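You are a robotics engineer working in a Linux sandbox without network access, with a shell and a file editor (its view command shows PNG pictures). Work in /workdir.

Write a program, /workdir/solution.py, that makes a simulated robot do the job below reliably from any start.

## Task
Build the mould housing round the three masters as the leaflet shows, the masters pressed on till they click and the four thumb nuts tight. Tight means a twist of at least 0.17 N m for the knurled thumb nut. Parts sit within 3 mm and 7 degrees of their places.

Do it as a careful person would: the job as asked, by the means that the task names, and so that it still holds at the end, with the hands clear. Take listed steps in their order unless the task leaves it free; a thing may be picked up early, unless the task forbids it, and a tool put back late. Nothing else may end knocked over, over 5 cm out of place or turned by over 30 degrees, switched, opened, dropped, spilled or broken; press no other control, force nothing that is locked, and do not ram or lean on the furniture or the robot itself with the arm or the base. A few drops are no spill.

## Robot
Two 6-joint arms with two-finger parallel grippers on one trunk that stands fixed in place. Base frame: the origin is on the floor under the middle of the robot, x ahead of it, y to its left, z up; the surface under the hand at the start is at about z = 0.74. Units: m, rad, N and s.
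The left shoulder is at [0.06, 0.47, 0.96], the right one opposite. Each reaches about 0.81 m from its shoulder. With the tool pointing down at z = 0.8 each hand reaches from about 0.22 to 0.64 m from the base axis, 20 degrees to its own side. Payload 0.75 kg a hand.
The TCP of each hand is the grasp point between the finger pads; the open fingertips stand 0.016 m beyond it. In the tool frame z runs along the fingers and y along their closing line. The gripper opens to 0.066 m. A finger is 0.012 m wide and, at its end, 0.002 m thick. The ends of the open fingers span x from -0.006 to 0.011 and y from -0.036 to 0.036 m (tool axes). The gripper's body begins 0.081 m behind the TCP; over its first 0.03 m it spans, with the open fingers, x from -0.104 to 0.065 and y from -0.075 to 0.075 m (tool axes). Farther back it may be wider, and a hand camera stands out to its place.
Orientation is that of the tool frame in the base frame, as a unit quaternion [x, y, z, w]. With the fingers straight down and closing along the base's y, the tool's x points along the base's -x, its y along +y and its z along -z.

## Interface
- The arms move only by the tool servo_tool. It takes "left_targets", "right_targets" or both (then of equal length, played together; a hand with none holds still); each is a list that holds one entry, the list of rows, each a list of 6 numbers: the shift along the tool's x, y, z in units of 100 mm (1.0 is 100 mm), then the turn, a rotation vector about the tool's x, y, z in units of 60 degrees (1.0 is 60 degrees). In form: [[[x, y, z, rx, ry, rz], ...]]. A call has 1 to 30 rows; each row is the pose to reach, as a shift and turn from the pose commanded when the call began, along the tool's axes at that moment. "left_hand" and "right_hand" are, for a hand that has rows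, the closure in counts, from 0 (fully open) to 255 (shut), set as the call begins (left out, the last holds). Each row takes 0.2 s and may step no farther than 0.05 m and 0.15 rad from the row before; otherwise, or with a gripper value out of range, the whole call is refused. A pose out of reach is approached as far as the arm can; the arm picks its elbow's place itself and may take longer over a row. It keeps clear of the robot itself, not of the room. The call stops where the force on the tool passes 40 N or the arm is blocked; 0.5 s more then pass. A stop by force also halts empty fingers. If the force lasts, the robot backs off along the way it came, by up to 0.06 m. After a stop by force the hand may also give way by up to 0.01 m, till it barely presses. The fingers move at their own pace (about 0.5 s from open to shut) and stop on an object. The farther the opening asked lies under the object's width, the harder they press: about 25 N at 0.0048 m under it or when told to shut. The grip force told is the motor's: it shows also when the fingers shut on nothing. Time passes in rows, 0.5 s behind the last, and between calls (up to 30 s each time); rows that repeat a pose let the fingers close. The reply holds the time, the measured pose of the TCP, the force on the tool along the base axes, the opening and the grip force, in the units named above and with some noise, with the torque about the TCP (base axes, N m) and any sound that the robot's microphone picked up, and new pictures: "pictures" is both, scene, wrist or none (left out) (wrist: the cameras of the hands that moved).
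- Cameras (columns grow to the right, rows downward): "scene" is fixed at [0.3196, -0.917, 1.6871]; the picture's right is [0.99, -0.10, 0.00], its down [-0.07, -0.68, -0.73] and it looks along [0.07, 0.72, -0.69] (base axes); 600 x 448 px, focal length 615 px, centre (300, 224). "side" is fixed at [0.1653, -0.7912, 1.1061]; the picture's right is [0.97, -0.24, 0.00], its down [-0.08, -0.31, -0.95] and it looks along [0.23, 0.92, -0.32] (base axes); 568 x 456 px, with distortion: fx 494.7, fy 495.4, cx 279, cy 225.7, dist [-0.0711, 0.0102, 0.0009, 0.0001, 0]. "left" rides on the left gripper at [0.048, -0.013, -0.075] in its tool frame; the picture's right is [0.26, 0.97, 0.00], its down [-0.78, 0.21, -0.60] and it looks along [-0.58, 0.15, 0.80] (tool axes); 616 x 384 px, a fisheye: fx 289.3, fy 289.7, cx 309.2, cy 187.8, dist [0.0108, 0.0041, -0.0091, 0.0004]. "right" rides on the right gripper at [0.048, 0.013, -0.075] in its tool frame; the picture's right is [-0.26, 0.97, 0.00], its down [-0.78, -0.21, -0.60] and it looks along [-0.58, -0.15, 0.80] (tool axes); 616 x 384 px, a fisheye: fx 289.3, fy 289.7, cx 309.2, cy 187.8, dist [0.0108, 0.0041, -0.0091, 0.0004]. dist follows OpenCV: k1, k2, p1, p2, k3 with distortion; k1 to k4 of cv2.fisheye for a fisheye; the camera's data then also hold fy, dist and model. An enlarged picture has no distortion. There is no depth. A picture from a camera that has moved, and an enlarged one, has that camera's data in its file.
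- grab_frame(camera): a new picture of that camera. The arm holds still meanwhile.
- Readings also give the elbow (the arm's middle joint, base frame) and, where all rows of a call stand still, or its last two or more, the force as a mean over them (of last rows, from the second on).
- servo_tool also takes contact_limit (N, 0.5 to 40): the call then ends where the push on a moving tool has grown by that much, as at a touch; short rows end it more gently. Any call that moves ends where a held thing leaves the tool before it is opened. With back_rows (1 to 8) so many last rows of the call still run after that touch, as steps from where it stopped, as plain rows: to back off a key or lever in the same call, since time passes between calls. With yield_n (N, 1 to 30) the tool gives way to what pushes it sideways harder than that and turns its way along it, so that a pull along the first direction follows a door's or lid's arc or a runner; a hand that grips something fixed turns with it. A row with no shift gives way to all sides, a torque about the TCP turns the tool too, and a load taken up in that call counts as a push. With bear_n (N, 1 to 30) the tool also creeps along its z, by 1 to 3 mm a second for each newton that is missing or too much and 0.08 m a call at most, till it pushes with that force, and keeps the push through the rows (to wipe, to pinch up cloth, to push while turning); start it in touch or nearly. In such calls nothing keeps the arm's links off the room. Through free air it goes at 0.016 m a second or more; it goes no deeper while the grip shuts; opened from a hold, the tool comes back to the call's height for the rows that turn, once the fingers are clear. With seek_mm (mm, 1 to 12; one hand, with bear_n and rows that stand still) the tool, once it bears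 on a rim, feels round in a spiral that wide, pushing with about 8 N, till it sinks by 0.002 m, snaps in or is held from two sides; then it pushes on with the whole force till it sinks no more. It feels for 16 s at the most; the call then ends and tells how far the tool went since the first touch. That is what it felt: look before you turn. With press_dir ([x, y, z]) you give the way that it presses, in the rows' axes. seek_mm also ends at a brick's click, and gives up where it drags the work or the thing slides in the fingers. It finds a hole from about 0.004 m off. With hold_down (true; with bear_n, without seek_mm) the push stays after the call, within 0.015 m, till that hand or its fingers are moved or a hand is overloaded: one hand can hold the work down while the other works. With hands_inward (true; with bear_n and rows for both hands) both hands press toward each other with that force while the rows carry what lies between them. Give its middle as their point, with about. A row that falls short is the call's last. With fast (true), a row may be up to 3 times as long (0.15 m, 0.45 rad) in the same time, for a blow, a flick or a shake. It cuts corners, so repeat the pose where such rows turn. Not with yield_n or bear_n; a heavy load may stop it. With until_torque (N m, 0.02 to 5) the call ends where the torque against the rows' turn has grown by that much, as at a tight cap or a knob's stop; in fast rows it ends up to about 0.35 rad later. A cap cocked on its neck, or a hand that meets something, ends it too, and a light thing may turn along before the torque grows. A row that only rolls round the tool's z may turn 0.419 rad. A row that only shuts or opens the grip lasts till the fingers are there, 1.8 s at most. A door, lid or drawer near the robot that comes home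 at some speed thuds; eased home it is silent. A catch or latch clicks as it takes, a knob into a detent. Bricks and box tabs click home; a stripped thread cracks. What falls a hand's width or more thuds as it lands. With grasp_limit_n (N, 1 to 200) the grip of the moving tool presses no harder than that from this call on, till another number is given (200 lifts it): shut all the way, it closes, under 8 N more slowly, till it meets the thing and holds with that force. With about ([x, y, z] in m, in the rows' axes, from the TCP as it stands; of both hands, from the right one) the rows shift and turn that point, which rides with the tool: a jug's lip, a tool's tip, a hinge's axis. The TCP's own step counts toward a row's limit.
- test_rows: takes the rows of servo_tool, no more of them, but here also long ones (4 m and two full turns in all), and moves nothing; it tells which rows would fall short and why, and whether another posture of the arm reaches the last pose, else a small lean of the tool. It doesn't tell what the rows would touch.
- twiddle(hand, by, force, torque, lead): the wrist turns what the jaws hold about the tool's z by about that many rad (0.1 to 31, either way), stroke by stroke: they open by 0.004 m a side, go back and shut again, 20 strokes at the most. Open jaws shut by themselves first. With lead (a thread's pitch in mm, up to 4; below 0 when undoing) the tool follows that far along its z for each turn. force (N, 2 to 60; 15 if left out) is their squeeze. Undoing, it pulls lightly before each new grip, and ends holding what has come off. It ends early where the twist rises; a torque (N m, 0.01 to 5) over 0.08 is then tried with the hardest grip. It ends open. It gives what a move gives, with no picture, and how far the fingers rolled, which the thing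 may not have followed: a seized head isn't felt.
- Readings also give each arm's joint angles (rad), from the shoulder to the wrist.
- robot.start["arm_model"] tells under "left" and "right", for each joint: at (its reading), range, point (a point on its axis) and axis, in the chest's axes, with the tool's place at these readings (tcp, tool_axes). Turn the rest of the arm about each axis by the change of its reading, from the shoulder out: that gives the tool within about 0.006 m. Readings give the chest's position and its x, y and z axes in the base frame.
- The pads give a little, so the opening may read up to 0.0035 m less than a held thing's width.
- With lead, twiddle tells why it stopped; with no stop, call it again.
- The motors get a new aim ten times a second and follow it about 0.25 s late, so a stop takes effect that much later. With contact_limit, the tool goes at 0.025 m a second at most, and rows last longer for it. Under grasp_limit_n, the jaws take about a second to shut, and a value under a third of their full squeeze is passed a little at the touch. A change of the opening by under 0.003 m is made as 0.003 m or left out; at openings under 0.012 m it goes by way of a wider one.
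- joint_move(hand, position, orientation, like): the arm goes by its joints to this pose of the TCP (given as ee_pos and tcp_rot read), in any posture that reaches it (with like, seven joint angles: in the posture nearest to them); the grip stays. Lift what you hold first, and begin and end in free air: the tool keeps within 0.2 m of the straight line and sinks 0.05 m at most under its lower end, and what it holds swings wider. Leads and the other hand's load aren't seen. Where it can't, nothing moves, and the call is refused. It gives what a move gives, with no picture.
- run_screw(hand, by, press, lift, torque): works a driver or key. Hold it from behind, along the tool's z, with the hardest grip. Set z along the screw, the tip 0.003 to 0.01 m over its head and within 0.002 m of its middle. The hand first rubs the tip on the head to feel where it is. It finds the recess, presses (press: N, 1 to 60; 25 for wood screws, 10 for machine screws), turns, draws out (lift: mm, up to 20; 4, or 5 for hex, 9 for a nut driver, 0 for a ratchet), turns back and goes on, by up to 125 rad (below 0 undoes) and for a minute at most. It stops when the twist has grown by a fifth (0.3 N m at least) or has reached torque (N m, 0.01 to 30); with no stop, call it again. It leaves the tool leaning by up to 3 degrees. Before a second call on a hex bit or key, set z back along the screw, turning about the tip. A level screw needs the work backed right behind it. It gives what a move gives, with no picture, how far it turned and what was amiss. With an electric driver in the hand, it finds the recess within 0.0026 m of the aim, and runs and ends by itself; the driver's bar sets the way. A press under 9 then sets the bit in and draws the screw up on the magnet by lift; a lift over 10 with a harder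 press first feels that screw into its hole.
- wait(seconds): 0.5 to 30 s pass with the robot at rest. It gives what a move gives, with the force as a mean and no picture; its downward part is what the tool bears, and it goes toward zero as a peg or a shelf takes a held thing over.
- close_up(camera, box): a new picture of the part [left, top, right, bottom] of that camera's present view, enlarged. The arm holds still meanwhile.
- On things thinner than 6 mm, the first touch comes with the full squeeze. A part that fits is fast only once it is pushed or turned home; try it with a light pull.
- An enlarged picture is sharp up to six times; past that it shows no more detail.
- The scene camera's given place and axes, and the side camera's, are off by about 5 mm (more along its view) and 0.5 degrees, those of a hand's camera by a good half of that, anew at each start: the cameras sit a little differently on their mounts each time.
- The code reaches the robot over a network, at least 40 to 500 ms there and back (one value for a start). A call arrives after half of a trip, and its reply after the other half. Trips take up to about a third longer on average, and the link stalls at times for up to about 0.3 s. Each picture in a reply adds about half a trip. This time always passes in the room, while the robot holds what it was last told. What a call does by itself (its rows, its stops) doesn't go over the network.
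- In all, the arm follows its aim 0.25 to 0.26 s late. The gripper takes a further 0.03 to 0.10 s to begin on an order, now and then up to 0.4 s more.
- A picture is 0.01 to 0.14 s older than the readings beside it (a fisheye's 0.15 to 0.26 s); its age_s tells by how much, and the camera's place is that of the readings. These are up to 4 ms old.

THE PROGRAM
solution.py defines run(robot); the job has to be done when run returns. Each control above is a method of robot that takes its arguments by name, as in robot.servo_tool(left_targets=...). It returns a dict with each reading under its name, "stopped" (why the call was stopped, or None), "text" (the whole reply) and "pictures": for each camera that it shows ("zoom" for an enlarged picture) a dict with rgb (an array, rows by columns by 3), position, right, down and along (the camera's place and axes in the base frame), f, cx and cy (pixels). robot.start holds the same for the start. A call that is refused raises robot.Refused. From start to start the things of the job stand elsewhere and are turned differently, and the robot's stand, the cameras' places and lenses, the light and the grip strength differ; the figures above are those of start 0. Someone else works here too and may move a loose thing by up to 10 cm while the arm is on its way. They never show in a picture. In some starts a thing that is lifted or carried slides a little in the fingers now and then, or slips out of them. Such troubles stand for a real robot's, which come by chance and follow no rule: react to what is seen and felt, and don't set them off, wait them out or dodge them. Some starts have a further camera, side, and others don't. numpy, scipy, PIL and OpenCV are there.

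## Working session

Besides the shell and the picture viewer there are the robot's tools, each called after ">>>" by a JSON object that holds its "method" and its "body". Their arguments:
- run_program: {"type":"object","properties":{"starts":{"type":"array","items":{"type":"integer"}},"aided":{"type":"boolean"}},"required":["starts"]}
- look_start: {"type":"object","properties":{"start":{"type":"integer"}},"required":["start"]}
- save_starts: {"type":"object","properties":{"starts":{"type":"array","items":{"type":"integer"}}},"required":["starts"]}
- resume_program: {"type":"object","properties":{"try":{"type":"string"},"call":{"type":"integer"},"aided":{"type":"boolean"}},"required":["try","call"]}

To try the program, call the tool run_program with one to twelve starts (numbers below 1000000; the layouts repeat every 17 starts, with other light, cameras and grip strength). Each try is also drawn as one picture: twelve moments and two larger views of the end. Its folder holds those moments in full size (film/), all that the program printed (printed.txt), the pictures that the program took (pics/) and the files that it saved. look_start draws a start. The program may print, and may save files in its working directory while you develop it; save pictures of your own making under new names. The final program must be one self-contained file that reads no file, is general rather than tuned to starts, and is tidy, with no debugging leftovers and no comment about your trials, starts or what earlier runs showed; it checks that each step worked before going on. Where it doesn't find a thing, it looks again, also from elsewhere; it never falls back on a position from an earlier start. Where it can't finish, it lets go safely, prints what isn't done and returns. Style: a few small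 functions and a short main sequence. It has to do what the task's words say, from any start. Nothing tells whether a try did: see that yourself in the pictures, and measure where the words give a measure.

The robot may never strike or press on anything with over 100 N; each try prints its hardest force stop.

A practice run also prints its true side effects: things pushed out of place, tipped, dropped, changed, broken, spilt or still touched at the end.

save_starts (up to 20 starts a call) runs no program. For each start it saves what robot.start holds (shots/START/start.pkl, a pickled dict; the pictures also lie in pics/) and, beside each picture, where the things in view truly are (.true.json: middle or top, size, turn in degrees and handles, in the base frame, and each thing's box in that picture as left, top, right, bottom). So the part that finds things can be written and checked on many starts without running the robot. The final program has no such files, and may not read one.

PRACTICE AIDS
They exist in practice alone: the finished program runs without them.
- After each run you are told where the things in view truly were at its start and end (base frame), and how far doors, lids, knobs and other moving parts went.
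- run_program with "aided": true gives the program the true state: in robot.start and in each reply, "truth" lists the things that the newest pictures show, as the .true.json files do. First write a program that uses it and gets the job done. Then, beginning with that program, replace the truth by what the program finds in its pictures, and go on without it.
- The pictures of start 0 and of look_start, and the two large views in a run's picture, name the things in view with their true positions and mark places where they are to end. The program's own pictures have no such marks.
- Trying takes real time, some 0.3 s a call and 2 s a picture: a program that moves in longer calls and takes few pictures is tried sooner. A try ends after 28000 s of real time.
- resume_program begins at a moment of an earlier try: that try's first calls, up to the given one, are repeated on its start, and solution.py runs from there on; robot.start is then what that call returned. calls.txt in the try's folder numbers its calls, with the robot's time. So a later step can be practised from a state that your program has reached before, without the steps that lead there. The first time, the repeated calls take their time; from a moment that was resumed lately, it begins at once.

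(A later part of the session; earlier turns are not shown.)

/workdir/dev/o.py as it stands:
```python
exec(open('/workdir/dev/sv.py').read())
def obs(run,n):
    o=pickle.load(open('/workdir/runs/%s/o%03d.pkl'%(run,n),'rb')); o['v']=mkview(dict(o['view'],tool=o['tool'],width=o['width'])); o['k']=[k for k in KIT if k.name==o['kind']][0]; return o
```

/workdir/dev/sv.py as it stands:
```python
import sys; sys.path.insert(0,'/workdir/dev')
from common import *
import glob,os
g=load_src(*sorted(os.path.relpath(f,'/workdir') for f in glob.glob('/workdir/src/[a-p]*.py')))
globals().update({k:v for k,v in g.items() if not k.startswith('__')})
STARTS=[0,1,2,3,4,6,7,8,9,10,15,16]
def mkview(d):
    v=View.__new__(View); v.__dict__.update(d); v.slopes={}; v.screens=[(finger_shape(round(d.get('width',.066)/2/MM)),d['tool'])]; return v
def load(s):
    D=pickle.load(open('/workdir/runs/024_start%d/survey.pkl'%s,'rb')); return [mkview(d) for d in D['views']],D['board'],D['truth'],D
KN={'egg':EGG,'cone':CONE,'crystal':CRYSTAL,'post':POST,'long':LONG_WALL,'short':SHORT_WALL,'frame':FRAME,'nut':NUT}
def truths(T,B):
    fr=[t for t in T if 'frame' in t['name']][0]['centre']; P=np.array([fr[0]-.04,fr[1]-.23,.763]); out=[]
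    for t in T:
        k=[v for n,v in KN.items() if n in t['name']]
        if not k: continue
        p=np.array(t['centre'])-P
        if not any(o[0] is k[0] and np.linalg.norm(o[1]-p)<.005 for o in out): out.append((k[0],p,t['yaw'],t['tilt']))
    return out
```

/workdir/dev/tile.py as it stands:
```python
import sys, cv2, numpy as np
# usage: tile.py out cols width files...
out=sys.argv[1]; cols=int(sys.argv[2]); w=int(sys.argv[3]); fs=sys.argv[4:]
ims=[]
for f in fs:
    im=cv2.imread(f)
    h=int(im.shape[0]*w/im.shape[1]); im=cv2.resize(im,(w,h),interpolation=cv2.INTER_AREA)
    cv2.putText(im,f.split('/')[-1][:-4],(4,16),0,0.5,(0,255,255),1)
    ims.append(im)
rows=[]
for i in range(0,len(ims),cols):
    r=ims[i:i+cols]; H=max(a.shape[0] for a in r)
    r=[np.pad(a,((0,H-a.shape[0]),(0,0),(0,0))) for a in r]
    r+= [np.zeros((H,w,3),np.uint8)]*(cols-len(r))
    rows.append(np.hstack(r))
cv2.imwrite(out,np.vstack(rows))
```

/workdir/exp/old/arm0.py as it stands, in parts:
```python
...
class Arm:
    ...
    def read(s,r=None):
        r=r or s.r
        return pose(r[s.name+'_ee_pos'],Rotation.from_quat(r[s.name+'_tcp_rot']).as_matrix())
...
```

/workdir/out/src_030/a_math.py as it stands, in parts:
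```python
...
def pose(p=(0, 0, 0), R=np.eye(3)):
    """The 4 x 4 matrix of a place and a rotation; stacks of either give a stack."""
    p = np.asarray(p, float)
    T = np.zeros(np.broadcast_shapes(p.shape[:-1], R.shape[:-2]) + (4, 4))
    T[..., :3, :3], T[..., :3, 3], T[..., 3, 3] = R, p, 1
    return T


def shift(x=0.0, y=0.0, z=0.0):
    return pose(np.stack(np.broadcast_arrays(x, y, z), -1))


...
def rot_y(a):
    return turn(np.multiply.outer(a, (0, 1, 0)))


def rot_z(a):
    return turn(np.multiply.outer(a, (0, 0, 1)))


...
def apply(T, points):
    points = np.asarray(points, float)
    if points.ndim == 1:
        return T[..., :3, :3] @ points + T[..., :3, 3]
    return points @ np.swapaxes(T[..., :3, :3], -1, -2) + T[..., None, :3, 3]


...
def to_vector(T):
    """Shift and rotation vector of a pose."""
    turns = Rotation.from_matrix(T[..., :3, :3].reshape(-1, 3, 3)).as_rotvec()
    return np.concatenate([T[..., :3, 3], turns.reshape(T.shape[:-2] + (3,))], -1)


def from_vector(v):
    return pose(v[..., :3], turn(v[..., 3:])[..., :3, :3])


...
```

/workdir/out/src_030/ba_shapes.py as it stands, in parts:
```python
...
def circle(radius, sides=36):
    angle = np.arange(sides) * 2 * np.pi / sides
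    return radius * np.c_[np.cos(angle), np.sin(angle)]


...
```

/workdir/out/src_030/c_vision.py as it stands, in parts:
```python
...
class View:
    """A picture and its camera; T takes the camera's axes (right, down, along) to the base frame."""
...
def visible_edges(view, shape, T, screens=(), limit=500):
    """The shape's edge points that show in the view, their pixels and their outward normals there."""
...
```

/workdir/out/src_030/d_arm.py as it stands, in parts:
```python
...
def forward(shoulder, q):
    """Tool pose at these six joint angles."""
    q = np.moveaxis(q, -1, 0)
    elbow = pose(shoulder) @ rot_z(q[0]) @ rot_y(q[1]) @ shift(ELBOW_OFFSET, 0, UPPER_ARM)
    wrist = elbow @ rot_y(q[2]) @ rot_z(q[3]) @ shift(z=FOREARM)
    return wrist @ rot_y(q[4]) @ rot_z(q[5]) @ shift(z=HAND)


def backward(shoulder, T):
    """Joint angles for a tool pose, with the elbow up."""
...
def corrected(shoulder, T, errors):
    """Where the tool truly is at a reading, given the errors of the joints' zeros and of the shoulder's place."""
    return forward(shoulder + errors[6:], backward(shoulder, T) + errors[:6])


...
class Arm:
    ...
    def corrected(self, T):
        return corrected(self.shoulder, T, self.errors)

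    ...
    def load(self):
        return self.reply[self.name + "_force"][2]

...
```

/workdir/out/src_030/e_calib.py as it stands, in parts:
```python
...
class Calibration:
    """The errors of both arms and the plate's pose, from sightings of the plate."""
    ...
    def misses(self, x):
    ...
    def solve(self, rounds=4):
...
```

```bash
cd /workdir; python3 dev/tile.py out/t.jpg 4 400 runs/030_start50/s0{11,17,18,20}.jpg runs/030_start44/s0{14,15}.jpg runs/030_start42/s02{4,6}.jpg runs/030_start40/s00{3,4,5}.jpg runs/030_start37/s023.jpg; lg(){ awk -F'[][ ]' -v a=$2 -v b=$3 '$2>=a&&$2<=b' runs/030_start$1/log.txt | cut -c1-${4:-150}; }; lg 37 341 420 | grep -v '; '; st(){ awk -F'[][]' -v a=$2 -v b=$3 '$2>=a&&$2<=b' runs/030_start$1/steps.txt; }; st 42 296 309; st 42 344 356
```

```text
[373 630]    25 plate [-1.1 -0.2  0.   0.  -0.4] sup 0.61 1055
[375 637]    26 cone  fit [  0.5 -40.9  18.1   0.4  34. ] sup 0.59 111 change [ 1.6 -1.9  0.1  0.4  0.1  0. ]
[389 654]     press h 2.1 stray 3.06 load 5.3 w 0.0
[390 655]     press h 2.0 stray 2.90 load 7.8 w 0.0
[391 656]     press h 2.0 stray 3.13 load 11.3 w 0.0
[392 658]     press h 1.9 stray 3.37 load 14.6 w 0.0
[393 659]     press h 1.6 stray 4.53 load 17.8 w 0.0
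[394 660]     heard: snap
[394 660]     press h 0.4 stray 4.47 load 19.6 w 0.0
[399 667] === slot 3 post
[399 667]  plan post [-118.  210.   12.    0.   56.]  cost 6.7 left angle 40 w 33 cpu 43
[401 678]    27 post  fit [-117.5  208.5   11.9    0.4   54.6] sup 0.73 329 change [-0.8 -0.7 -0.   0.2 -0.3 -1.7]
[414 694]    28 post held fit [-118.2  209.8   46.1    0.4 -125.7] sup 0.71 324 change [-0.2  0.1  0.1  0.2 -0.1  0.1]
[414 694]    seat left lean 40 [ 45. -75.  21.]
[416 698]    29 post held fit [ 38.2 -76.4  99.1   0.5 -91. ] sup 0.70 324 change [-0.1 -0.2 -0.   0.1 -0.1 -0.1]
[417 698]    30 plate [-0.1 -0.2  0.   0.  -0.2] sup 0.77 78
[298] l dz -6.0 h 16.2 miss [ 0.2 -1.6] rot [-0.  -0.5 -0.1] load 5.4 w 34.5
[299] l dz -6.0 h 13.9 miss [ 1.1 -3.7] rot [-0.4 -1.2 -0.1] load 8.1 w 34.5
[300] l dz -6.0 h 12.1 miss [ 1.5 -5.4] rot [ 0.  -1.3  0. ] load 15.5 w 34.5
[301] l dz 2.0 h 11.0 miss [ 1.4 -6. ] rot [ 0.1 -1.6 -0. ] load 12.1 w 34.5
[302] l dz -3.0 h 11.5 miss [ 0.7 -4.6] rot [ 0.2 -1.3 -0.5] load 11.7 w 34.5
[303] l dz -3.0 h 11.3 miss [ 0.3 -3.6] rot [ 0.6 -1.2 -0.9] load 13.7 w 34.5
[304] l dz -3.0 h 10.4 miss [ 0.4 -3.7] rot [ 0.7 -1.5 -0.6] load 15.2 w 34.5
[305] l dz -3.0 h 9.7 miss [ 1.  -4.3] rot [ 0.8 -1.7 -0.5] load 17.3 w 34.5
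[306] l dz -3.0 h 9.0 miss [ 1.4 -4.6] rot [ 0.9 -1.9 -0.4] load 19.9 w 34.5
[307] l dz -3.0 h 8.5 miss [ 1.5 -4.5] rot [ 1.2 -2.  -0.3] load 21.7 w 34.5
[308] l dz 2.0 h 8.4 miss [ 1.6 -4.2] rot [ 1.2 -2.  -0.3] load 18.9 w 34.5
[346] l dz -6.0 h 15.8 miss [ 0.4 -2.5] rot [-0.3 -0.5 -0.1] load 5.3 w 36.0
[347] l dz -6.0 h 14.5 miss [ 2.  -4.6] rot [-1.  -0.9 -0.3] load 7.1 w 36.0
[348] l dz -6.0 h 11.8 miss [ 3.6 -4.9] rot [-0.8 -0.9  0.5] load 9.3 w 36.0
[349] l dz -5.8 h 10.1 miss [ 4.9 -6.5] rot [-1.1 -1.4  0.2] load 10.3 w 36.0
[350] l dz -4.1 h 8.9 miss [ 5.3 -7.4] rot [-1.3 -1.4  0.2] load 12.3 w 36.0
[351] l dz -2.9 h 8.3 miss [ 5.6 -7.7] rot [-1.3 -1.4  0.2] load 13.7 w 36.0
[352] l dz 4.9 h 8.0 miss [ 5.3 -7.4] rot [-1.2 -1.3  0.4] load 8.1 w 36.0
[353] l dz -3.0 h 7.7 miss [ 4.8 -6. ] rot [-0.5 -1.2  0.2] load 10.6 w 36.0
[354] l dz -3.0 h 7.6 miss [ 4.7 -6. ] rot [-0.5 -1.2  0.2] load 11.8 w 36.0
[355] l dz 8.0 h 7.1 miss [ 4.  -5.2] rot [-0.2 -0.8  0. ] load 4.8 w 36.0
```

View /workdir/out/t.jpg

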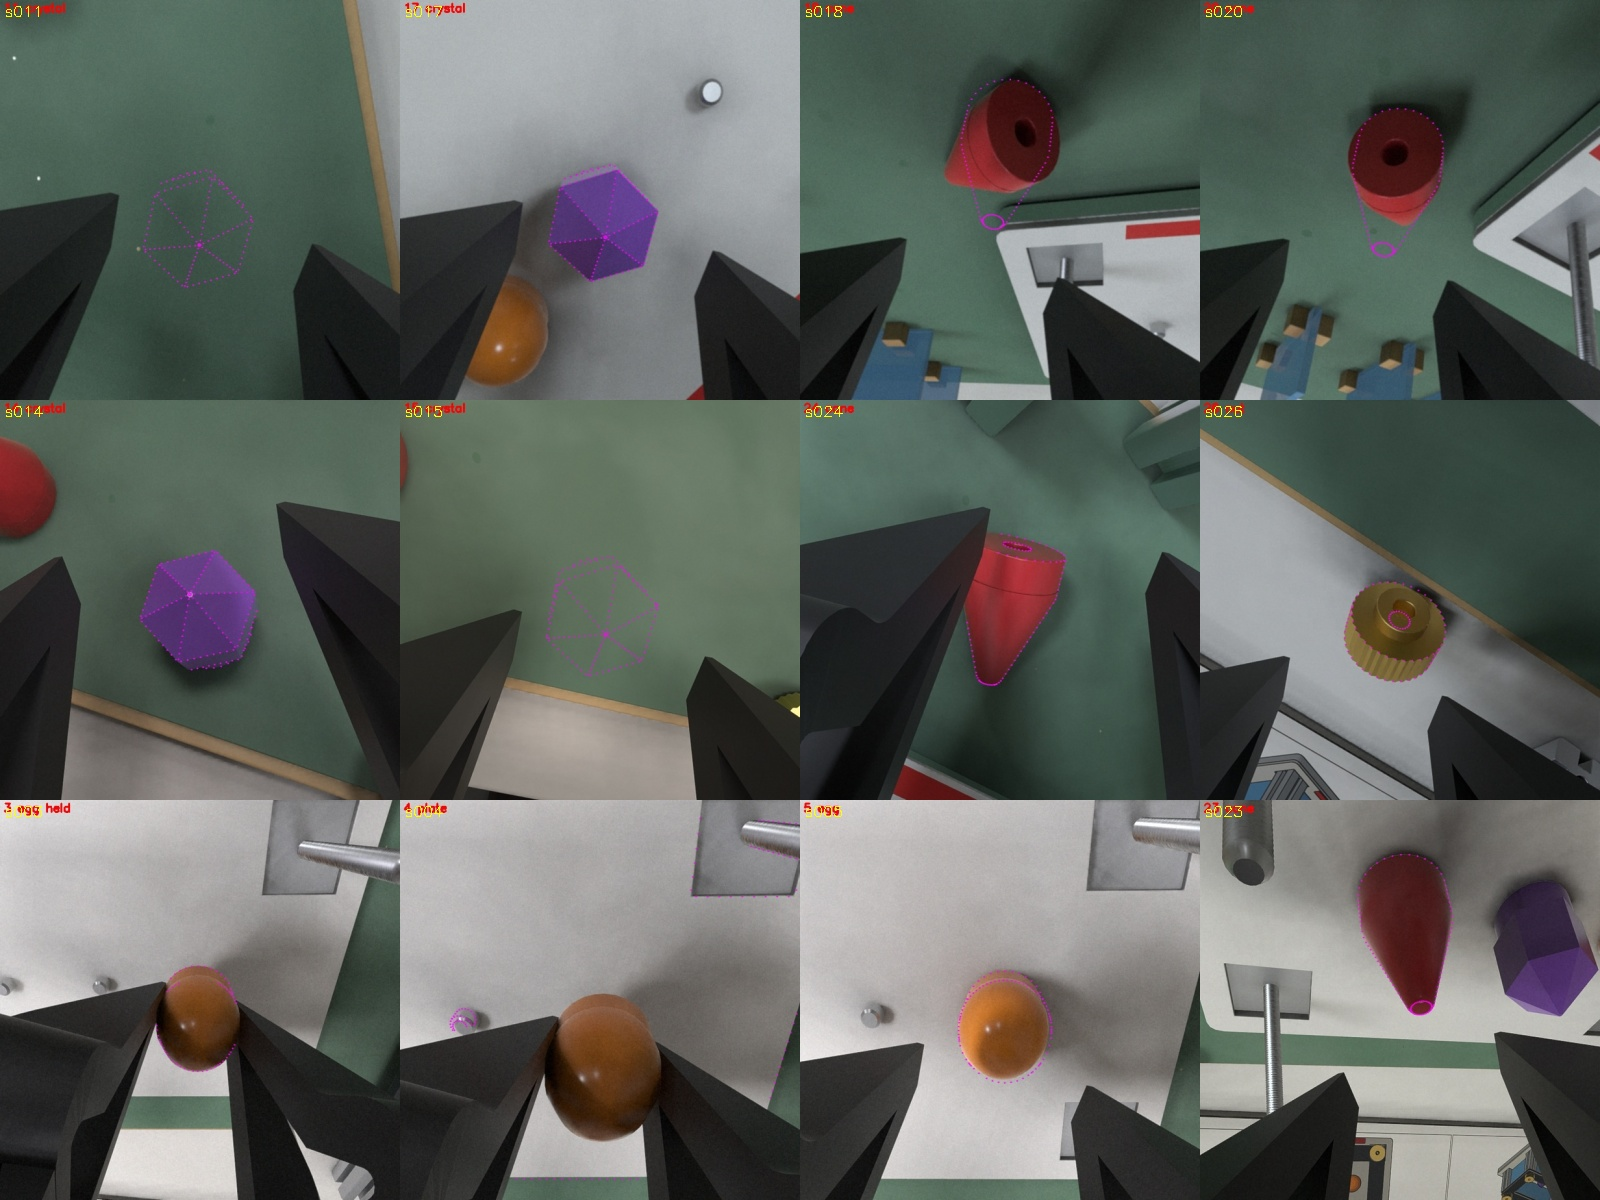

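```bash
cd /workdir; for s in 34 35 36 37 38 40 41 42 43 44 45 50; do echo "$s $(grep -h ' res ' runs/030_start$s/log.txt | cut -c1-70)"; awk '/ seat /{a=substr($4,1,1)} /end h/{if($5<9)printf "%s%s ",a,$5} /=== slot (3|7|11|12) /{printf "| "} END{print ""}' runs/030_start$s/log.txt; done; sed -n 1,12p runs/030_start40/log.txt | cut -c1-200; sed -n 24,60p runs/030_start40/log.txt | grep 'fit\|plate' | cut -c1-130
```

```text
34 [70 118] plate [469.4  40.8 763.2   0.    0.    0.1] res 0.72
l-1.0 l0.7 l-1.8 | r0.2 l-0.6 l-0.2 l-0.9 | r-1.9 r3.0 r2.3 r1.5 l2.2 r0.8 | l0.8 | r1.3 l0.2 r1.0 
35 [68 133] plate [468.9  39.6 762.5   0.    0.   -0.1] res 0.60
l-2.5 l1.0 l0.8 | l0.2 l-0.3 l-0.4 l-0.1 | r-0.5 r-0.1 l-0.8 r-0.4 | l0.4 | r0.4 l-0.0 r1.4 r-4.9 
36 [71 133] plate [520.3 138.7 762.7   0.    0.   -0.3] res 0.53
l-2.3 l0.5 l-2.4 | l-1.3 l-0.4 l-0.7 l-0.5 | l1.0 l0.3 l-1.0 l1.2 | l0.6 | l-0.4 l1.6 l-0.3 r-2.7 
37 [68 149] plate [521.7  34.9 760.5   0.    0.   -0.3] res 1.04
l-2.1 l1.0 r-1.2 | l0.3 l-0.7 l-0.2 l0.0 | l1.8 r0.4 l1.6 r-0.1 | l0.5 | r-0.4 l1.3 r0.8 r-8.2 
38 [78 185] plate [468.9  91.  762.2   0.    0.    0.5] res 1.02
l1.2 l0.5 l3.1 l0.2 | l-1.5 l0.2 l0.2 l-1.0 | l-0.1 r1.5 l-0.5 r0.4 | l-0.2 | l0.5 l0.3 r1.5 
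40 [71 130] plate [464.6  41.3 760.8   0.    0.   -0.1] res 1.41
l-3.4 l-0.6 l-0.9 | r-0.3 l-1.7 l-1.9 l-0.9 | r-1.5 r2.9 r2.3 r2.4 r1.4 l0.1 r-0.9 | l-1.1 | r-0.8 
41 [69 127] plate [468.5  43.9 762.1   0.    0.    0.1] res 0.55
l-2.5 l0.5 l-0.1 | l0.2 l-0.6 l-0.5 l-0.7 | r-2.0 r0.2 l1.7 r0.4 | l0.3 | r3.4 r2.8 l0.6 l8.9 
42 [69 147] plate [473.7  41.6 763.2   0.    0.   -0.1] res 0.66
l-1.5 l0.6 l-0.1 | r-1.0 l-0.5 r-0.8 l-1.2 | r-1.5 r-0.7 l-0.6 r-0.7 | l0.4 | r0.7 l0.5 r3.2 r3.4 r5.9 
43 [77 144] plate [473.5  43.4 762.    0.    0.    0. ] res 0.93
l-2.4 l0.4 l0.0 | r0.2 l-0.8 l-0.4 l0.2 | r-1.0 r0.1 l1.3 r-0.4 | l0.1 | r1.2 l-4.3 l0.5 l4.6 
44 [69 124] plate [573.3  82.  761.5   0.    0.   -0.7] res 0.68
l-1.0 l0.6 l-0.2 | l-0.2 l-1.1 l-1.7 l-0.7 | 
45 [69 141] plate [477.9  32.6 763.8   0.    0.   -0.9] res 5.13
l0.9 l-0.2 r-1.2 | l0.3 l-1.2 l-1.7 l-1.4 | r-1.1 r-0.9 l1.3 r-0.1 | l-0.5 | r1.8 l-1.1 l-5.7 
50 [94 175] plate [571.4  93.  762.4   0.    0.    0.2] res 0.70
l-2.3 l0.2 
[71 130] STOCK 12 views; missing [] cpu 23
[71 130]    frame [40, 230, 3, 0, 0]; short wall [-84, -225, 10, 0, 0]; short wall [-30, -225, 10, 0, 1]; long wall [25, -225, 10, 0, 0]; long wall [81, -225, 10, 0, 0]; egg [-135, -20, 5, 0, 0]; crys
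[71 130] plate [464.6  41.3 760.8   0.    0.   -0.1] res 1.41
[71 130] === slot 0 egg
[71 130]  plan egg [-135.  -20.    5.    0.    0.]  cost 0.9 left angle 0 w 25 cpu 24
[74 150]    1 egg  fit [-136.3  -20.3    3.2    0.8    1.1] sup 0.64 85 change [-1.6 -0.  -1.8  0.1  0.8  0.9]
[92 164]    2 egg held fit [-138.2  -19.    37.5    0.3  166.3] sup 0.68 62 change [ 1.   0.4 -1.1  0.4  1.3  0. ]
[92 164]    seat left lean 2 [ 0.  40.  17.5]
[95 172]    3 egg held fit [ -3.8  40.5  36.2   0.9 -15.6] sup 0.54 59 change [ 0.3  0.2 -0.6 -0.1  0.2  0. ]
[96 172]    4 plate [-1.9  0.1 -0.   0.  -0.6] sup 0.45 100
[104 179]     gate h 7.3 stray 0.15 load 0.6 w 23.4
[117 189]     end h -3.4 stray 1.77 load 3.2 w 23.4
[164 260]    6 plate [-0.4  0.5  0.   0.   0.1] sup 0.60 1311
[167 272]    7 crystal  fit [-103.3  -93.3   -0.4   90.6   56.4] sup 0.57 166 change [ 0.3  0.3 -1.7  0.6 -1.  -0. ]
[186 288]    8 crystal held fit [-101.9  -93.3   32.7   90.6   56.1] sup 0.50 158 change [-0.4  0.1  0.3 -0.1 -0.1  0.2]
[189 298]    9 crystal held fit [-103.3  295.2   26.9   10.1  104.8] sup 0.55 158 change [ 0.  -0.   0.1 -0.   0.4  0.1]
[200 307]    10 crystal  fit [-106.   298.3    6.9    0.9  104.9] sup 0.52 194 change [ 3.7 -0.2  0.9  0.9  0.1 -0.1]
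[203 316]    11 crystal  fit [-106.2  297.1    6.8    0.4  105. ] sup 0.53 209 change [-1.1  0.5 -0.1 -0.6  0.2  0.2]
[216 327]    12 crystal held fit [-103.4  297.7   42.3    0.2 -135.2] sup 0.54 147 change [ 0.7  0.1 -0.7 -0.2 -0.2  0.1]
[218 331]    13 crystal held fit [ -1.9   0.8  42.9   0.4 -60.4] sup 0.40 147 change [ 0.1  0.  -0.1  0.1  0.  -0. ]
[219 331]    14 plate [-1.5  1.2 -0.   0.  -0. ] sup 0.64 146
[252 359]    15 crystal  fit [ -1.7   1.7  18.2   0.1 -60.6] sup 0.45 215 change [-0.5  0.2 -0.3  0.1 -0.  -0.6]
[254 362]    16 cone  fit [-136.5   40.1    5.5    1.6    2.4] sup 0.59 72 change [-1.5  0.7 -0.5 -1.2 -1.  -0. ]
[272 378]    17 cone held fit [-136.9   39.5   41.9    1.7 -117.5] sup 0.65 61 change [ 0.3  0.1 -0.5  0.3  1.1 -0. ]
[275 386]    18 cone held fit [ -4.2 -39.8  43.7   0.5 104.2] sup 0.45 64 change [-0.   0.1  0.3 -0.5  0.2  0. ]
[276 386]    19 plate [-2.9  2.1 -0.   0.   0.2] sup 0.65 155
```

```bash
cd /workdir; cat > dev/t_cal2.py <<'E'
exec(open('/workdir/dev/o.py').read())
import json,re,types
np.set_printoptions(precision=1,suppress=True,linewidth=200)
def picposes(run):
    fs=sorted((f for f in glob.glob('runs/%s/pics/*.json'%run) if '/000_' not in f),key=lambda f:int(os.path.basename(f).split('_')[0]))
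    J=[json.load(open(f)) for f in fs]
    return fs,np.array([pose(j['position'],Rotation.from_matrix(np.c_[j['right'],j['down'],j['along']]).as_matrix()) for j in J])
MOUNT={1:from_vector(np.r_[.04821,-.01279,-.0746,np.array([-31.17,-23.98,72.44])*DEG]),-1:from_vector(np.r_[.04821,.01279,-.0746,np.array([-25.67,-33.37,100.81])*DEG])}
for s in map(int,sys.argv[1:]):
    run='030_start%d'%s; S=pickle.load(open('runs/%s/state0.pkl'%run,'rb')); fs,P=picposes(run)
    arms=[types.SimpleNamespace(shoulder=np.array([.06,.47*k,.96]),eye=np.eye(4),side=k) for k in (1,-1)]
    for fresh in (0,1):
        C=Calibration(arms,np.eye(4)); C.x,C.eyes,sg=S['cal']; C.sightings=[list(x) for x in sg]
        for a,sl in zip(arms,C.sightings):
            R=P@inv(MOUNT[a.side]); ks=[np.linalg.norm(R[:25,:3,3]-r[0][:3,3],axis=1).argmin() for r in sl]
            d=np.array([r[0][:3,3]-R[k][:3,3] for r,k in zip(sl,ks)]); b=np.median(d,0)
            if fresh:
                print('  creep',np.linalg.norm(d-b,axis=1)*1000)
                for i,k in enumerate(ks): sl[i]=(pose(b)@R[k],)+sl[i][1:]
        C.solve(); m=C.misses(C.x)[31:].reshape(-1,6)
        print(s,fresh,'plate',C.x[:3]*1000,'n',[len(x) for x in C.sightings],'res',np.linalg.norm(m,axis=1))
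        for e in C.x[4:].reshape(-1,15): print('      ',e[:6]/DEG,e[6:12]*1000,e[12:]/DEG)
    for a,e in zip(arms,C.eyes): print('   eye-nominal',(e[:3,3]-MOUNT[a.side][:3,3])*1000)
E
python3 dev/t_cal2.py 40 45 37 38 34
```

```text
40 0 plate [464.6  41.3 760.8] n [8, 8] res [2.3 2.4 5.7 2.7 4.3 3.3 1.8 9.1 0.8 2.  1.3 1.1 1.7 2.2 1.  2.7]
       [-0.4  0.9 -0.8  2.1  2.6 -2.7] [ 0.  -0.5  0.5  0.  -0.1  0.2] [ 0.1  0.  -0. ]
       [ 0.5  0.2 -0.1 -1.5  1.3 -1.3] [-0.   0.5 -0.3  0.   0.1 -0.1] [-0.1 -0.  -0. ]
  creep [0.3 0.2 0.1 0.2 0.2 0.1 0.3 0.3]
  creep [0.2 0.2 0.1 0.3 0.3 0.1 0.3 0.2]
40 1 plate [464.4  41.1 760.5] n [8, 8] res [1.4 3.1 5.9 3.1 3.9 3.3 2.  9.3 0.9 3.  1.4 0.9 1.6 2.8 1.5 2.6]
       [-0.4  1.  -0.8  2.1  2.6 -2.6] [ 0.  -0.2  0.8  0.  -0.1  0.1] [ 0.1  0.1 -0. ]
       [ 0.6  0.3 -0.1 -1.5  1.3 -1.2] [-0.   0.2 -0.6 -0.   0.1 -0.1] [-0.1 -0.  -0. ]
   eye-nominal [-0.3 -0.8 -0.3]
   eye-nominal [-0.7 -3.3 -2.4]
45 0 plate [477.9  32.6 763.8] n [8, 8] res [ 5.7 48.3  4.3  5.2  3.6  1.2  5.2  6.2  1.   2.8  1.2  1.6  2.2  3.5  2.   0.9]
       [-0.5  0.2 -0.4 -1.4 -3.5  0.8] [-0.   1.1  0.1 -0.1  0.1 -0.5] [-0.3 -0.2  0. ]
       [-0.4 -0.1 -0.1 -1.1 -0.2 -2.2] [ 0.  -1.1 -0.2  0.   0.3 -0.5] [ 0.1  0.2 -0.1]
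  creep [0.2 0.3 0.2 0.2 0.1 0.1 0.3 0.3]
  creep [0.1 0.  0.3 0.1 0.3 0.2 0.2 0.3]
45 1 plate [478.3  32.4 763.2] n [8, 8] res [ 5.3 48.2  4.9  4.5  2.8  1.2  5.4  4.6  0.9  2.8  1.5  1.2  1.9  2.6  1.7  1.6]
       [-0.5  0.2 -0.5 -1.4 -3.6  0.9] [-0.   1.3 -0.4 -0.1  0.  -0.2] [-0.3 -0.1  0. ]
       [-0.4  0.  -0.2 -1.1 -0.2 -2.2] [ 0.  -1.3  0.3  0.1  0.3 -0.5] [ 0.   0.2 -0.1]
   eye-nominal [ 1.4 -4.  -1.4]
   eye-nominal [ 0.9 -2.2  3.3]
37 0 plate [521.7  34.9 760.5] n [8, 8] res [1.9 1.2 0.7 1.1 1.2 1.9 1.1 1.7 4.4 3.3 4.8 2.4 2.  4.2 1.5 2.5]
       [-0.3 -0.   0.3  0.5 -1.4  1.6] [ 0.  -3.4 -1.   0.  -0.   0.2] [-0.1 -0.1  0. ]
       [ 0.9  0.4  0.3 -5.4  0.4 -0.4] [-0.   3.4  1.2  0.1  0.3  0.1] [-0.3  0.3 -0. ]
  creep [0.3 0.1 0.3 0.2 0.3 0.2 0.1 0.2]
  creep [0.3 0.1 0.3 0.5 0.5 0.1 0.2 0.4]
37 1 plate [521.3  35.2 760.3] n [8, 8] res [1.7 0.9 0.9 0.8 1.3 1.2 0.7 1.1 2.7 3.3 4.1 1.8 1.4 5.6 2.  3. ]
       [-0.4 -0.   0.3  0.4 -1.3  1.6] [ 0.  -3.1 -1.3  0.  -0.1  0. ] [-0.1 -0.1  0. ]
       [ 1.   0.6  0.2 -5.5  0.5 -0.4] [-0.   3.1  1.6  0.1  0.3  0.1] [-0.3  0.3 -0. ]
   eye-nominal [-0.7  3.1  0.9]
   eye-nominal [-1.5 -0.5  2.5]
38 0 plate [468.9  91.  762.2] n [8, 8] res [1.7 1.6 2.  1.6 2.8 1.6 2.1 1.8 2.9 3.5 2.8 4.1 1.8 2.7 2.6 3.3]
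       [ 0.2  0.3 -0.3  0.8  1.6  0.7] [ 0.  -2.1  0.2 -0.1 -0.   0.2] [ 0.1 -0.2  0. ]
       [ 0.8  0.5 -0.2 -2.9  0.4 -0.2] [-0.   2.1 -0.1 -0.  -0.1  0.1] [0.1 0.  0. ]
  creep [0.3 0.4 0.2 0.4 0.9 0.1 0.2 0.3]
  creep [0.1 0.2 0.1 0.3 0.2 0.4 0.2 0.3]
38 1 plate [468.9  90.8 762.8] n [8, 8] res [2.8 1.  1.9 1.4 1.  1.1 1.4 1.8 2.8 4.  2.7 3.3 2.3 3.  2.9 1.6]
       [ 0.2  0.3 -0.4  0.9  1.7  0.5] [ 0.  -2.1  0.3  0.  -0.1  0.1] [ 0.1 -0.1  0. ]
       [ 0.8  0.4 -0.1 -2.9  0.4 -0.2] [-0.   2.1 -0.3  0.  -0.1 -0.1] [0. 0. 0.]
   eye-nominal [0.8 0.1 0.1]
   eye-nominal [-1.9 -1.6 -2.4]
34 0 plate [469.4  40.8 763.2] n [8, 8] res [1.8 2.1 1.9 1.9 1.4 1.4 3.  1.8 1.3 0.8 1.3 1.4 1.6 0.8 2.8 1.5]
       [ 0.2  0.1 -0.1  0.4  1.   0.9] [ 0.  -1.6  0.6  0.1 -0.   0.1] [0.1 0.2 0. ]
       [ 0.5  0.2 -0.5 -1.6  0.7 -2.2] [-0.   1.6 -0.6 -0.1  0.1 -0. ] [-0.2 -0.  -0. ]
  creep [0.1 0.3 0.2 0.2 0.2 0.2 0.3 0.3]
  creep [0.1 0.1 0.1 0.2 0.5 0.3 0.4 0. ]
34 1 plate [469.5  40.6 763.5] n [8, 8] res [1.8 1.7 2.5 2.  1.1 1.7 3.6 1.3 2.2 1.  1.3 0.9 1.3 1.3 3.4 1.2]
       [ 0.2  0.1 -0.1  0.4  1.   1. ] [ 0.  -1.7  0.9  0.  -0.   0.2] [0.1 0.1 0. ]
       [ 0.5  0.1 -0.3 -1.6  0.6 -2.2] [-0.   1.7 -1.  -0.   0.1 -0. ] [-0.2 -0.  -0.1]
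   eye-nominal [-1.8  2.8  6.6]
   eye-nominal [-0.6 -0.7  2.9]
```

```bash
cd /workdir; cat > dev/t_cal3.py <<'E'
exec(open('/workdir/dev/t_cal2.py').read().split('for s in map')[0])
def solve(self,rounds=6):
    for softness in np.geomspace(60,6,rounds):
        miss=self.misses(self.x)
        rates=np.array([self.misses(self.x+1e-6*step)-miss for step in np.eye(len(self.x))]).T/1e-6
        w=np.r_[np.ones(31),(1/(1+(miss[31:].reshape(-1,6)**2).sum(1)/softness**2)).repeat(6)]
        self.x=self.x-np.linalg.solve(rates.T@(rates*w[:,None]),rates.T@(miss*w))
for s in map(int,sys.argv[1:]):
    run='030_start%d'%s; S=pickle.load(open('runs/%s/state0.pkl'%run,'rb'))
    arms=[types.SimpleNamespace(shoulder=np.array([.06,.47*k,.96]),eye=np.eye(4),side=k) for k in (1,-1)]
    for loose in (0,1):
        C=Calibration(arms,np.eye(4)); C.x,C.eyes,sg=S['cal']; C.sightings=[list(x) for x in sg]
        if loose: C.SPREAD=np.r_[np.full(6,.03),np.full(3,1.5*MM),np.full(3,3*MM),np.full(3,.004)]
        solve(C); m=C.misses(C.x)[31:].reshape(-1,6); E=C.x[4:].reshape(-1,15)
        print(s,loose,'z %.1f'%(C.x[2]*1000),np.linalg.norm(m,axis=1),E[:,9:12].ravel()*1000 if loose else '')
E
python3 dev/t_cal3.py 34 35 36 37 38 40 41 42 43 44 45 50
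```

```text
34 0 z 763.2 [1.8 2.1 1.9 1.9 1.4 1.4 3.  1.8 1.3 0.8 1.3 1.3 1.6 0.8 2.8 1.5] 
34 1 z 763.3 [1.9 2.  1.8 1.8 1.4 1.5 3.1 1.7 1.1 0.7 1.3 1.4 1.4 0.8 2.9 1.4] [ 0.2 -0.   0.1 -0.1  0.2  0. ]
35 0 z 762.6 [1.  0.8 1.3 0.7 1.4 0.8 1.5 0.8 0.9 2.7 2.5 2.  2.2 1.2 1.  0.7] 
35 1 z 762.2 [1.  0.9 1.4 0.7 1.3 0.7 1.5 0.8 1.2 2.5 2.3 1.5 2.1 1.3 1.1 0.8] [ 0.  -0.1  0.2 -0.1  0.3  1.4]
36 0 z 762.7 [0.9 1.7 2.4 1.1 1.2 1.6 1.1 1.1 1.3 1.1 0.9 1.2 0.9 1.4 1.3 1.1] 
36 1 z 763.0 [0.9 1.6 2.4 1.1 1.2 1.4 1.1 1.2 1.3 0.8 0.7 1.1 0.9 1.4 1.4 1. ] [-0.  -0.1 -0.3  0.1  0.3  0.4]
37 0 z 760.5 [1.9 1.2 0.6 1.2 1.2 1.9 1.1 1.6 4.3 3.2 4.9 2.4 2.1 4.4 1.6 2.5] 
37 1 z 760.6 [1.9 1.2 0.7 1.1 1.2 1.8 1.1 1.7 4.9 2.9 4.6 2.1 2.4 3.9 1.2 2.7] [ 0.1 -0.1  0.4  0.2  0.5 -0.1]
38 0 z 762.3 [1.7 1.6 2.  1.6 2.8 1.5 2.1 1.8 2.9 3.5 2.7 4.3 1.7 2.7 2.5 3.3] 
38 1 z 762.0 [1.5 1.8 1.7 1.6 2.6 1.4 2.1 2.  2.7 3.5 2.6 4.5 1.7 3.  2.3 3.1] [-0.2 -0.1  0.4 -0.1 -0.3  0.4]
40 0 z 761.1 [ 2.2  2.1  5.3  2.6  3.7  3.3  1.5 10.3  0.8  2.   1.3  1.1  1.8  2.2  1.   2.7] 
40 1 z 761.1 [2.2 2.2 5.4 2.6 4.  3.2 1.6 9.9 0.8 2.  1.4 0.7 1.7 2.3 0.9 2.7] [ 0.  -0.1  0.2  0.1  0.2 -0.3]
41 0 z 762.1 [0.9 0.7 2.  1.  0.8 2.  1.6 1.3 1.1 1.8 2.  1.2 1.1 0.7 1.2 1.3] 
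41 1 z 762.2 [0.8 0.8 1.7 1.1 0.9 1.9 1.5 1.3 1.  1.7 2.  1.2 1.1 0.6 1.1 1.3] [ 0.2 -0.2 -0.1 -0.   0.2 -0. ]
42 0 z 763.2 [1.3 1.4 1.1 1.2 1.3 2.2 2.2 2.2 0.6 3.  0.9 0.9 1.7 1.3 1.6 1.6] 
42 1 z 763.6 [1.2 1.4 0.9 1.2 1.2 2.3 2.2 2.2 0.8 2.8 0.9 1.  1.4 1.  1.4 1.5] [ 0.2  0.1 -0.5  0.   0.4 -0.7]
43 0 z 761.9 [1.3 2.2 1.9 2.2 2.3 2.2 1.7 2.  2.5 4.5 1.4 2.6 2.5 2.1 1.2] 
43 1 z 761.7 [1.2 2.1 1.9 2.2 2.4 2.3 1.5 1.8 2.2 4.4 1.4 2.6 2.5 2.1 1.3] [ 0.2  0.  -0.2 -0.3  0.1  0.9]
44 0 z 761.5 [2.3 1.  2.3 2.3 1.2 2.2 1.4 1.2 1.1 2.2 1.7 1.6 0.8 1.6 0.9] 
44 1 z 761.8 [2.1 1.1 2.2 2.3 1.1 2.2 1.5 0.9 1.1 2.3 1.7 1.4 0.9 1.5 0.8] [-0.  -0.2  0.4  0.3 -0.1 -0.7]
45 0 z 763.2 [ 7.3 52.9  2.   3.9  3.9  2.3  2.8  2.1  1.2  2.8  1.2  1.6  2.3  3.6  2.   0.9] 
45 1 z 763.8 [ 7.5 52.8  1.9  3.8  3.9  2.4  2.7  2.3  0.7  2.4  1.4  1.2  2.1  3.1  1.9  0.8] [ 0.1 -0.1 -0.4  0.2  0.6 -1.1]
50 0 z 762.4 [1.2 2.3 1.3 2.4 2.5 2.4 1.1 2.8 0.9 1.5 1.6 1.5 1.1 1.1 1.1 0.9] 
50 1 z 762.4 [1.3 2.2 1.2 2.3 2.4 2.4 1.1 2.9 0.9 1.5 1.5 1.5 1.1 1.1 1.1 0.9] [ 0.  -0.1  0.1  0.   0.  -0.1]
```

```bash
cd /workdir; cat > dev/t_cal4.py <<'E'
exec(open('/workdir/dev/t_cal2.py').read().split('for s in map')[0])
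def torques(sh,q):
    out=[]; com=np.array([-.01,0,-.11])
    def U(q):
        T=forward(sh,q); W=apply(T,(0,0,-HAND)); qq=np.moveaxis(q,-1,0); el=(pose(sh)@rot_z(qq[0])@rot_y(qq[1])@shift(ELBOW_OFFSET,0,UPPER_ARM))[...,:3,3]
        return 9.81*(.9*apply(T,com)[...,2]+.45*W[...,2]+.8*el[...,2])
    return np.stack([-(U(q+1e-5*e)-U(q))/1e-5 for e in np.eye(6)],-1)
tot={}
for s in map(int,sys.argv[1:]):
    run='030_start%d'%s; S=pickle.load(open('runs/%s/state0.pkl'%run,'rb')); X,eyes,sg=S['cal']
    for k,side in enumerate((1,-1)):
        sh=np.array([.06,.47*side,.96]); read,seen,weight=map(np.array,zip(*sg[k])); q=backward(sh,read); tq=torques(sh,q); line=''
        dq=np.sign(np.diff(np.r_[q[:1],q],axis=0))
        for name,F,sd in (('none',0*tq,1),('flex',tq,.01),('lash',np.tanh(tq/.03),.005),('dir',dq,.005),('gain',q-q.mean(0),.01),('sin',np.sin(q),.01),('cos',np.cos(q),.01)):
            SP=np.r_[Calibration.SPREAD,np.full(6,sd)]
            def mis(x):
                plate=pose(x[:3])@rot_z(x[3]); e=x[4:]
                cam=forward(sh+e[6:9],q+e[:6]+F*e[15:])@Calibration.eye(eyes[k],e[:15])
                return np.r_[e/SP,(x[2]-.763)/.005,(weight@to_vector(inv(plate)@cam@seen)[...,None]).ravel()]
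            x=np.r_[X[:4],X[4+15*k:19+15*k],np.zeros(6)]
            for it in range(5):
                m=mis(x); J=np.array([mis(x+1e-6*e)-m for e in np.eye(len(x))]).T/1e-6
                w=np.r_[np.ones(22),(1/(1+(m[22:].reshape(-1,6)**2).sum(1)/100)).repeat(6)]
                x=x-np.linalg.solve(J.T@(J*w[:,None]),J.T@(m*w))
            m=mis(x); r=np.linalg.norm(m[22:].reshape(-1,6),axis=1); c=(np.minimum(r,10)**2).sum()+(m[:22]**2).sum(); line+=' %s %4.0f'%(name,c); tot[name]=tot.get(name,0)+c
            if name in('flex','lash'): line+=' '+str((x[19:]*1000).round().astype(int)[1:])
        print(s,side,line)
print(tot)
E
python3 dev/t_cal4.py 34 35 36 37 38 40 41 42 43 44 45 50
```

```text
34 1  none   33 flex   31 [ 0  1 -2  0  1] lash   32 [0 0 0 0 1] dir   25 gain   30 sin   30 cos   31
34 -1  none   22 flex   22 [ 0  0 -1  1 -1] lash   22 [0 0 0 2 0] dir   18 gain   21 sin   21 cos   22
35 1  none   10 flex    9 [ 0 -2 -2  1  0] lash    8 [ 0  0 -1  0  0] dir    9 gain    7 sin    8 cos    7
35 -1  none   40 flex   29 [ 0 -2 -6 -3  0] lash   34 [ 0  0 -1 -3  1] dir   37 gain   29 sin   29 cos   35
36 1  none   19 flex   17 [ 0  1  3 -1 -1] lash   16 [ 0  0  0  0 -1] dir   15 gain   16 sin   16 cos   16
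36 -1  none   14 flex   12 [ 1 -4  0 -2 -2] lash   14 [0 0 0 1 0] dir   13 gain   12 sin   13 cos   13
37 1  none   18 flex   17 [ 0 -1 -1 -1 -1] lash   17 [0 0 0 0 0] dir   16 gain   16 sin   16 cos   16
37 -1  none  105 flex   96 [ 0 -3  2 -1 -6] lash  102 [ 0  0  0 -2 -1] dir  101 gain   96 sin   92 cos   97
38 1  none   32 flex   27 [ 0  2  0  2 -2] lash   29 [ 0  0  1  0 -1] dir   29 gain   25 sin   27 cos   28
38 -1  none   77 flex   65 [ 0 -2 -2 -8 -4] lash   74 [ 0  0 -1 -3  0] dir   70 gain   68 sin   70 cos   70
40 1  none  175 flex  137 [ 0 -8  2  5  0] lash  153 [ 0  0  1 -1  0] dir  138 gain  143 sin  124 cos  123
40 -1  none   27 flex   25 [ 0 -1  1  1 -1] lash   23 [ 0  0  1 -1 -1] dir   23 gain   25 sin   21 cos   25
41 1  none   22 flex   21 [ 0  1  0 -2  1] lash   21 [0 0 0 0 0] dir   19 gain   20 sin   21 cos   19
41 -1  none   19 flex   16 [ 0  0 -2  3 -2] lash   18 [ 0  0  0  3 -1] dir   17 gain   14 sin   15 cos   18
42 1  none   25 flex   22 [ 0 -1  1 -2  1] lash   22 [0 0 1 0 0] dir   20 gain   18 sin   20 cos   19
42 -1  none   26 flex   23 [ 0 -3  1  3  3] lash   25 [0 0 0 0 1] dir   24 gain   23 sin   24 cos   22
43 1  none   36 flex   34 [ 0  1  2 -2 -3] lash   33 [ 0  0  0 -1 -1] dir   31 gain   34 sin   34 cos   33
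43 -1  none   54 flex   52 [ 0  1 -2 -2 -6] lash   50 [ 0  0 -1  0 -1] dir   50 gain   50 sin   50 cos   50
44 1  none   30 flex   27 [ 0 -1  0  5  2] lash   27 [0 0 0 1 1] dir   22 gain   27 sin   26 cos   26
44 -1  none   19 flex   14 [ 0  0  0  6 -3] lash   18 [ 0  0  0  1 -1] dir   12 gain   15 sin   13 cos   14
45 1  none  210 flex  155 [ 0 -7  4  9  0] lash  191 [0 0 1 0 1] dir  151 gain  170 sin  152 cos  154
45 -1  none   44 flex   36 [0 1 5 2 4] lash   39 [0 0 1 3 0] dir   40 gain   36 sin   36 cos   40
50 1  none   39 flex   34 [ 0 -5 -2  2 -1] lash   38 [0 0 0 0 0] dir   34 gain   36 sin   33 cos   35
50 -1  none   15 flex   14 [ 0 -2  1  1 -1] lash   14 [ 0  0  0  0 -1] dir   12 gain   14 sin   14 cos   13
{'none': np.float64(1111.175322776256), 'flex': np.float64(932.6369328953267), 'lash': np.float64(1022.0313474387561), 'dir': np.float64(926.4817431304999), 'gain': np.float64(945.8633441494533), 'sin': np.float64(904.287204625481), 'cos': np.float64(924.8234953631006)}
```

```bash
cd /workdir; cat > /tmp/a.py <<'E'
exec(open('/workdir/dev/t_cal2.py').read().split('for s in map')[0])
ims=[]
for s,k,idx in ((40,0,(2,7,4)),(45,0,(0,1)),(37,1,(0,2,5))):
    run='030_start%d'%s; S=pickle.load(open('runs/%s/state0.pkl'%run,'rb')); X,eyes,sg=S['cal']; fs,P=picposes(run); side=(1,-1)[k]
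    R=P@inv(MOUNT[side]); e=X[4+15*k:19+15*k]; sh=np.array([.06,.47*side,.96])
    for i in idx:
        read,seen,w=sg[k][i]; n=np.linalg.norm(R[:25,:3,3]-read[:3,3],axis=1).argmin(); j=json.load(open(fs[n])); j['rgb']=cv2.imread(fs[n][:-4]+'png')[...,::-1].copy()
        v=View(j); v.T=corrected(sh,read,e[:9])@Calibration.eye(eyes[k],e); plate=pose(X[:3])@rot_z(X[3]); im=cv2.resize(j['rgb'][...,::-1],None,fx=1,fy=1)
        for T,c in ((v.T@seen,(255,0,255)),(plate,(0,255,255))):
            for p in visible_edges(v,PLATE,T,limit=500)[1]: cv2.circle(im,(int(p[0]*16),int(p[1]*16)),10,c,-1,cv2.LINE_AA,4)
        print(s,i,im.shape,j['f'],j['age_s'],to_vector(inv(plate)@v.T@seen)*([1000]*3+[1/DEG]*3)); cv2.imwrite('out/c%d.png'%len(ims),im); ims.append('out/c%d.png'%len(ims))
os.system('python3 dev/tile.py out/t.jpg 4 450 '+' '.join(ims))
E
python3 /tmp/a.py
```

```text
40 2 (616, 616, 3) 548.2 0.19 [-0.8  0.6 -0.9 -0.1  0.6  0. ]
40 7 (616, 616, 3) 548.2 0.185 [ 1.6 -1.3  1.2 -0.2 -0.2 -0. ]
40 4 (616, 616, 3) 548.2 0.196 [-0.7 -0.  -0.9 -0.1  0.1 -0. ]
45 0 (616, 616, 3) 551.7 0.182 [ 1.  -0.5  0.3  0.3 -0.  -0.1]
45 1 (616, 616, 3) 551.7 0.167 [ 6.1 -6.5  8.5 -0.8 -0.7  0.1]
37 0 (616, 616, 3) 545.9 0.173 [-0.7 -0.7 -0.2  0.1  0.1 -0.1]
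37 2 (616, 616, 3) 545.9 0.168 [ 0.7  0.2 -0.1 -0.   0.   0.3]
37 5 (616, 616, 3) 545.9 0.166 [-0.6 -0.5  0.1  0.2  0.   0.2]
```

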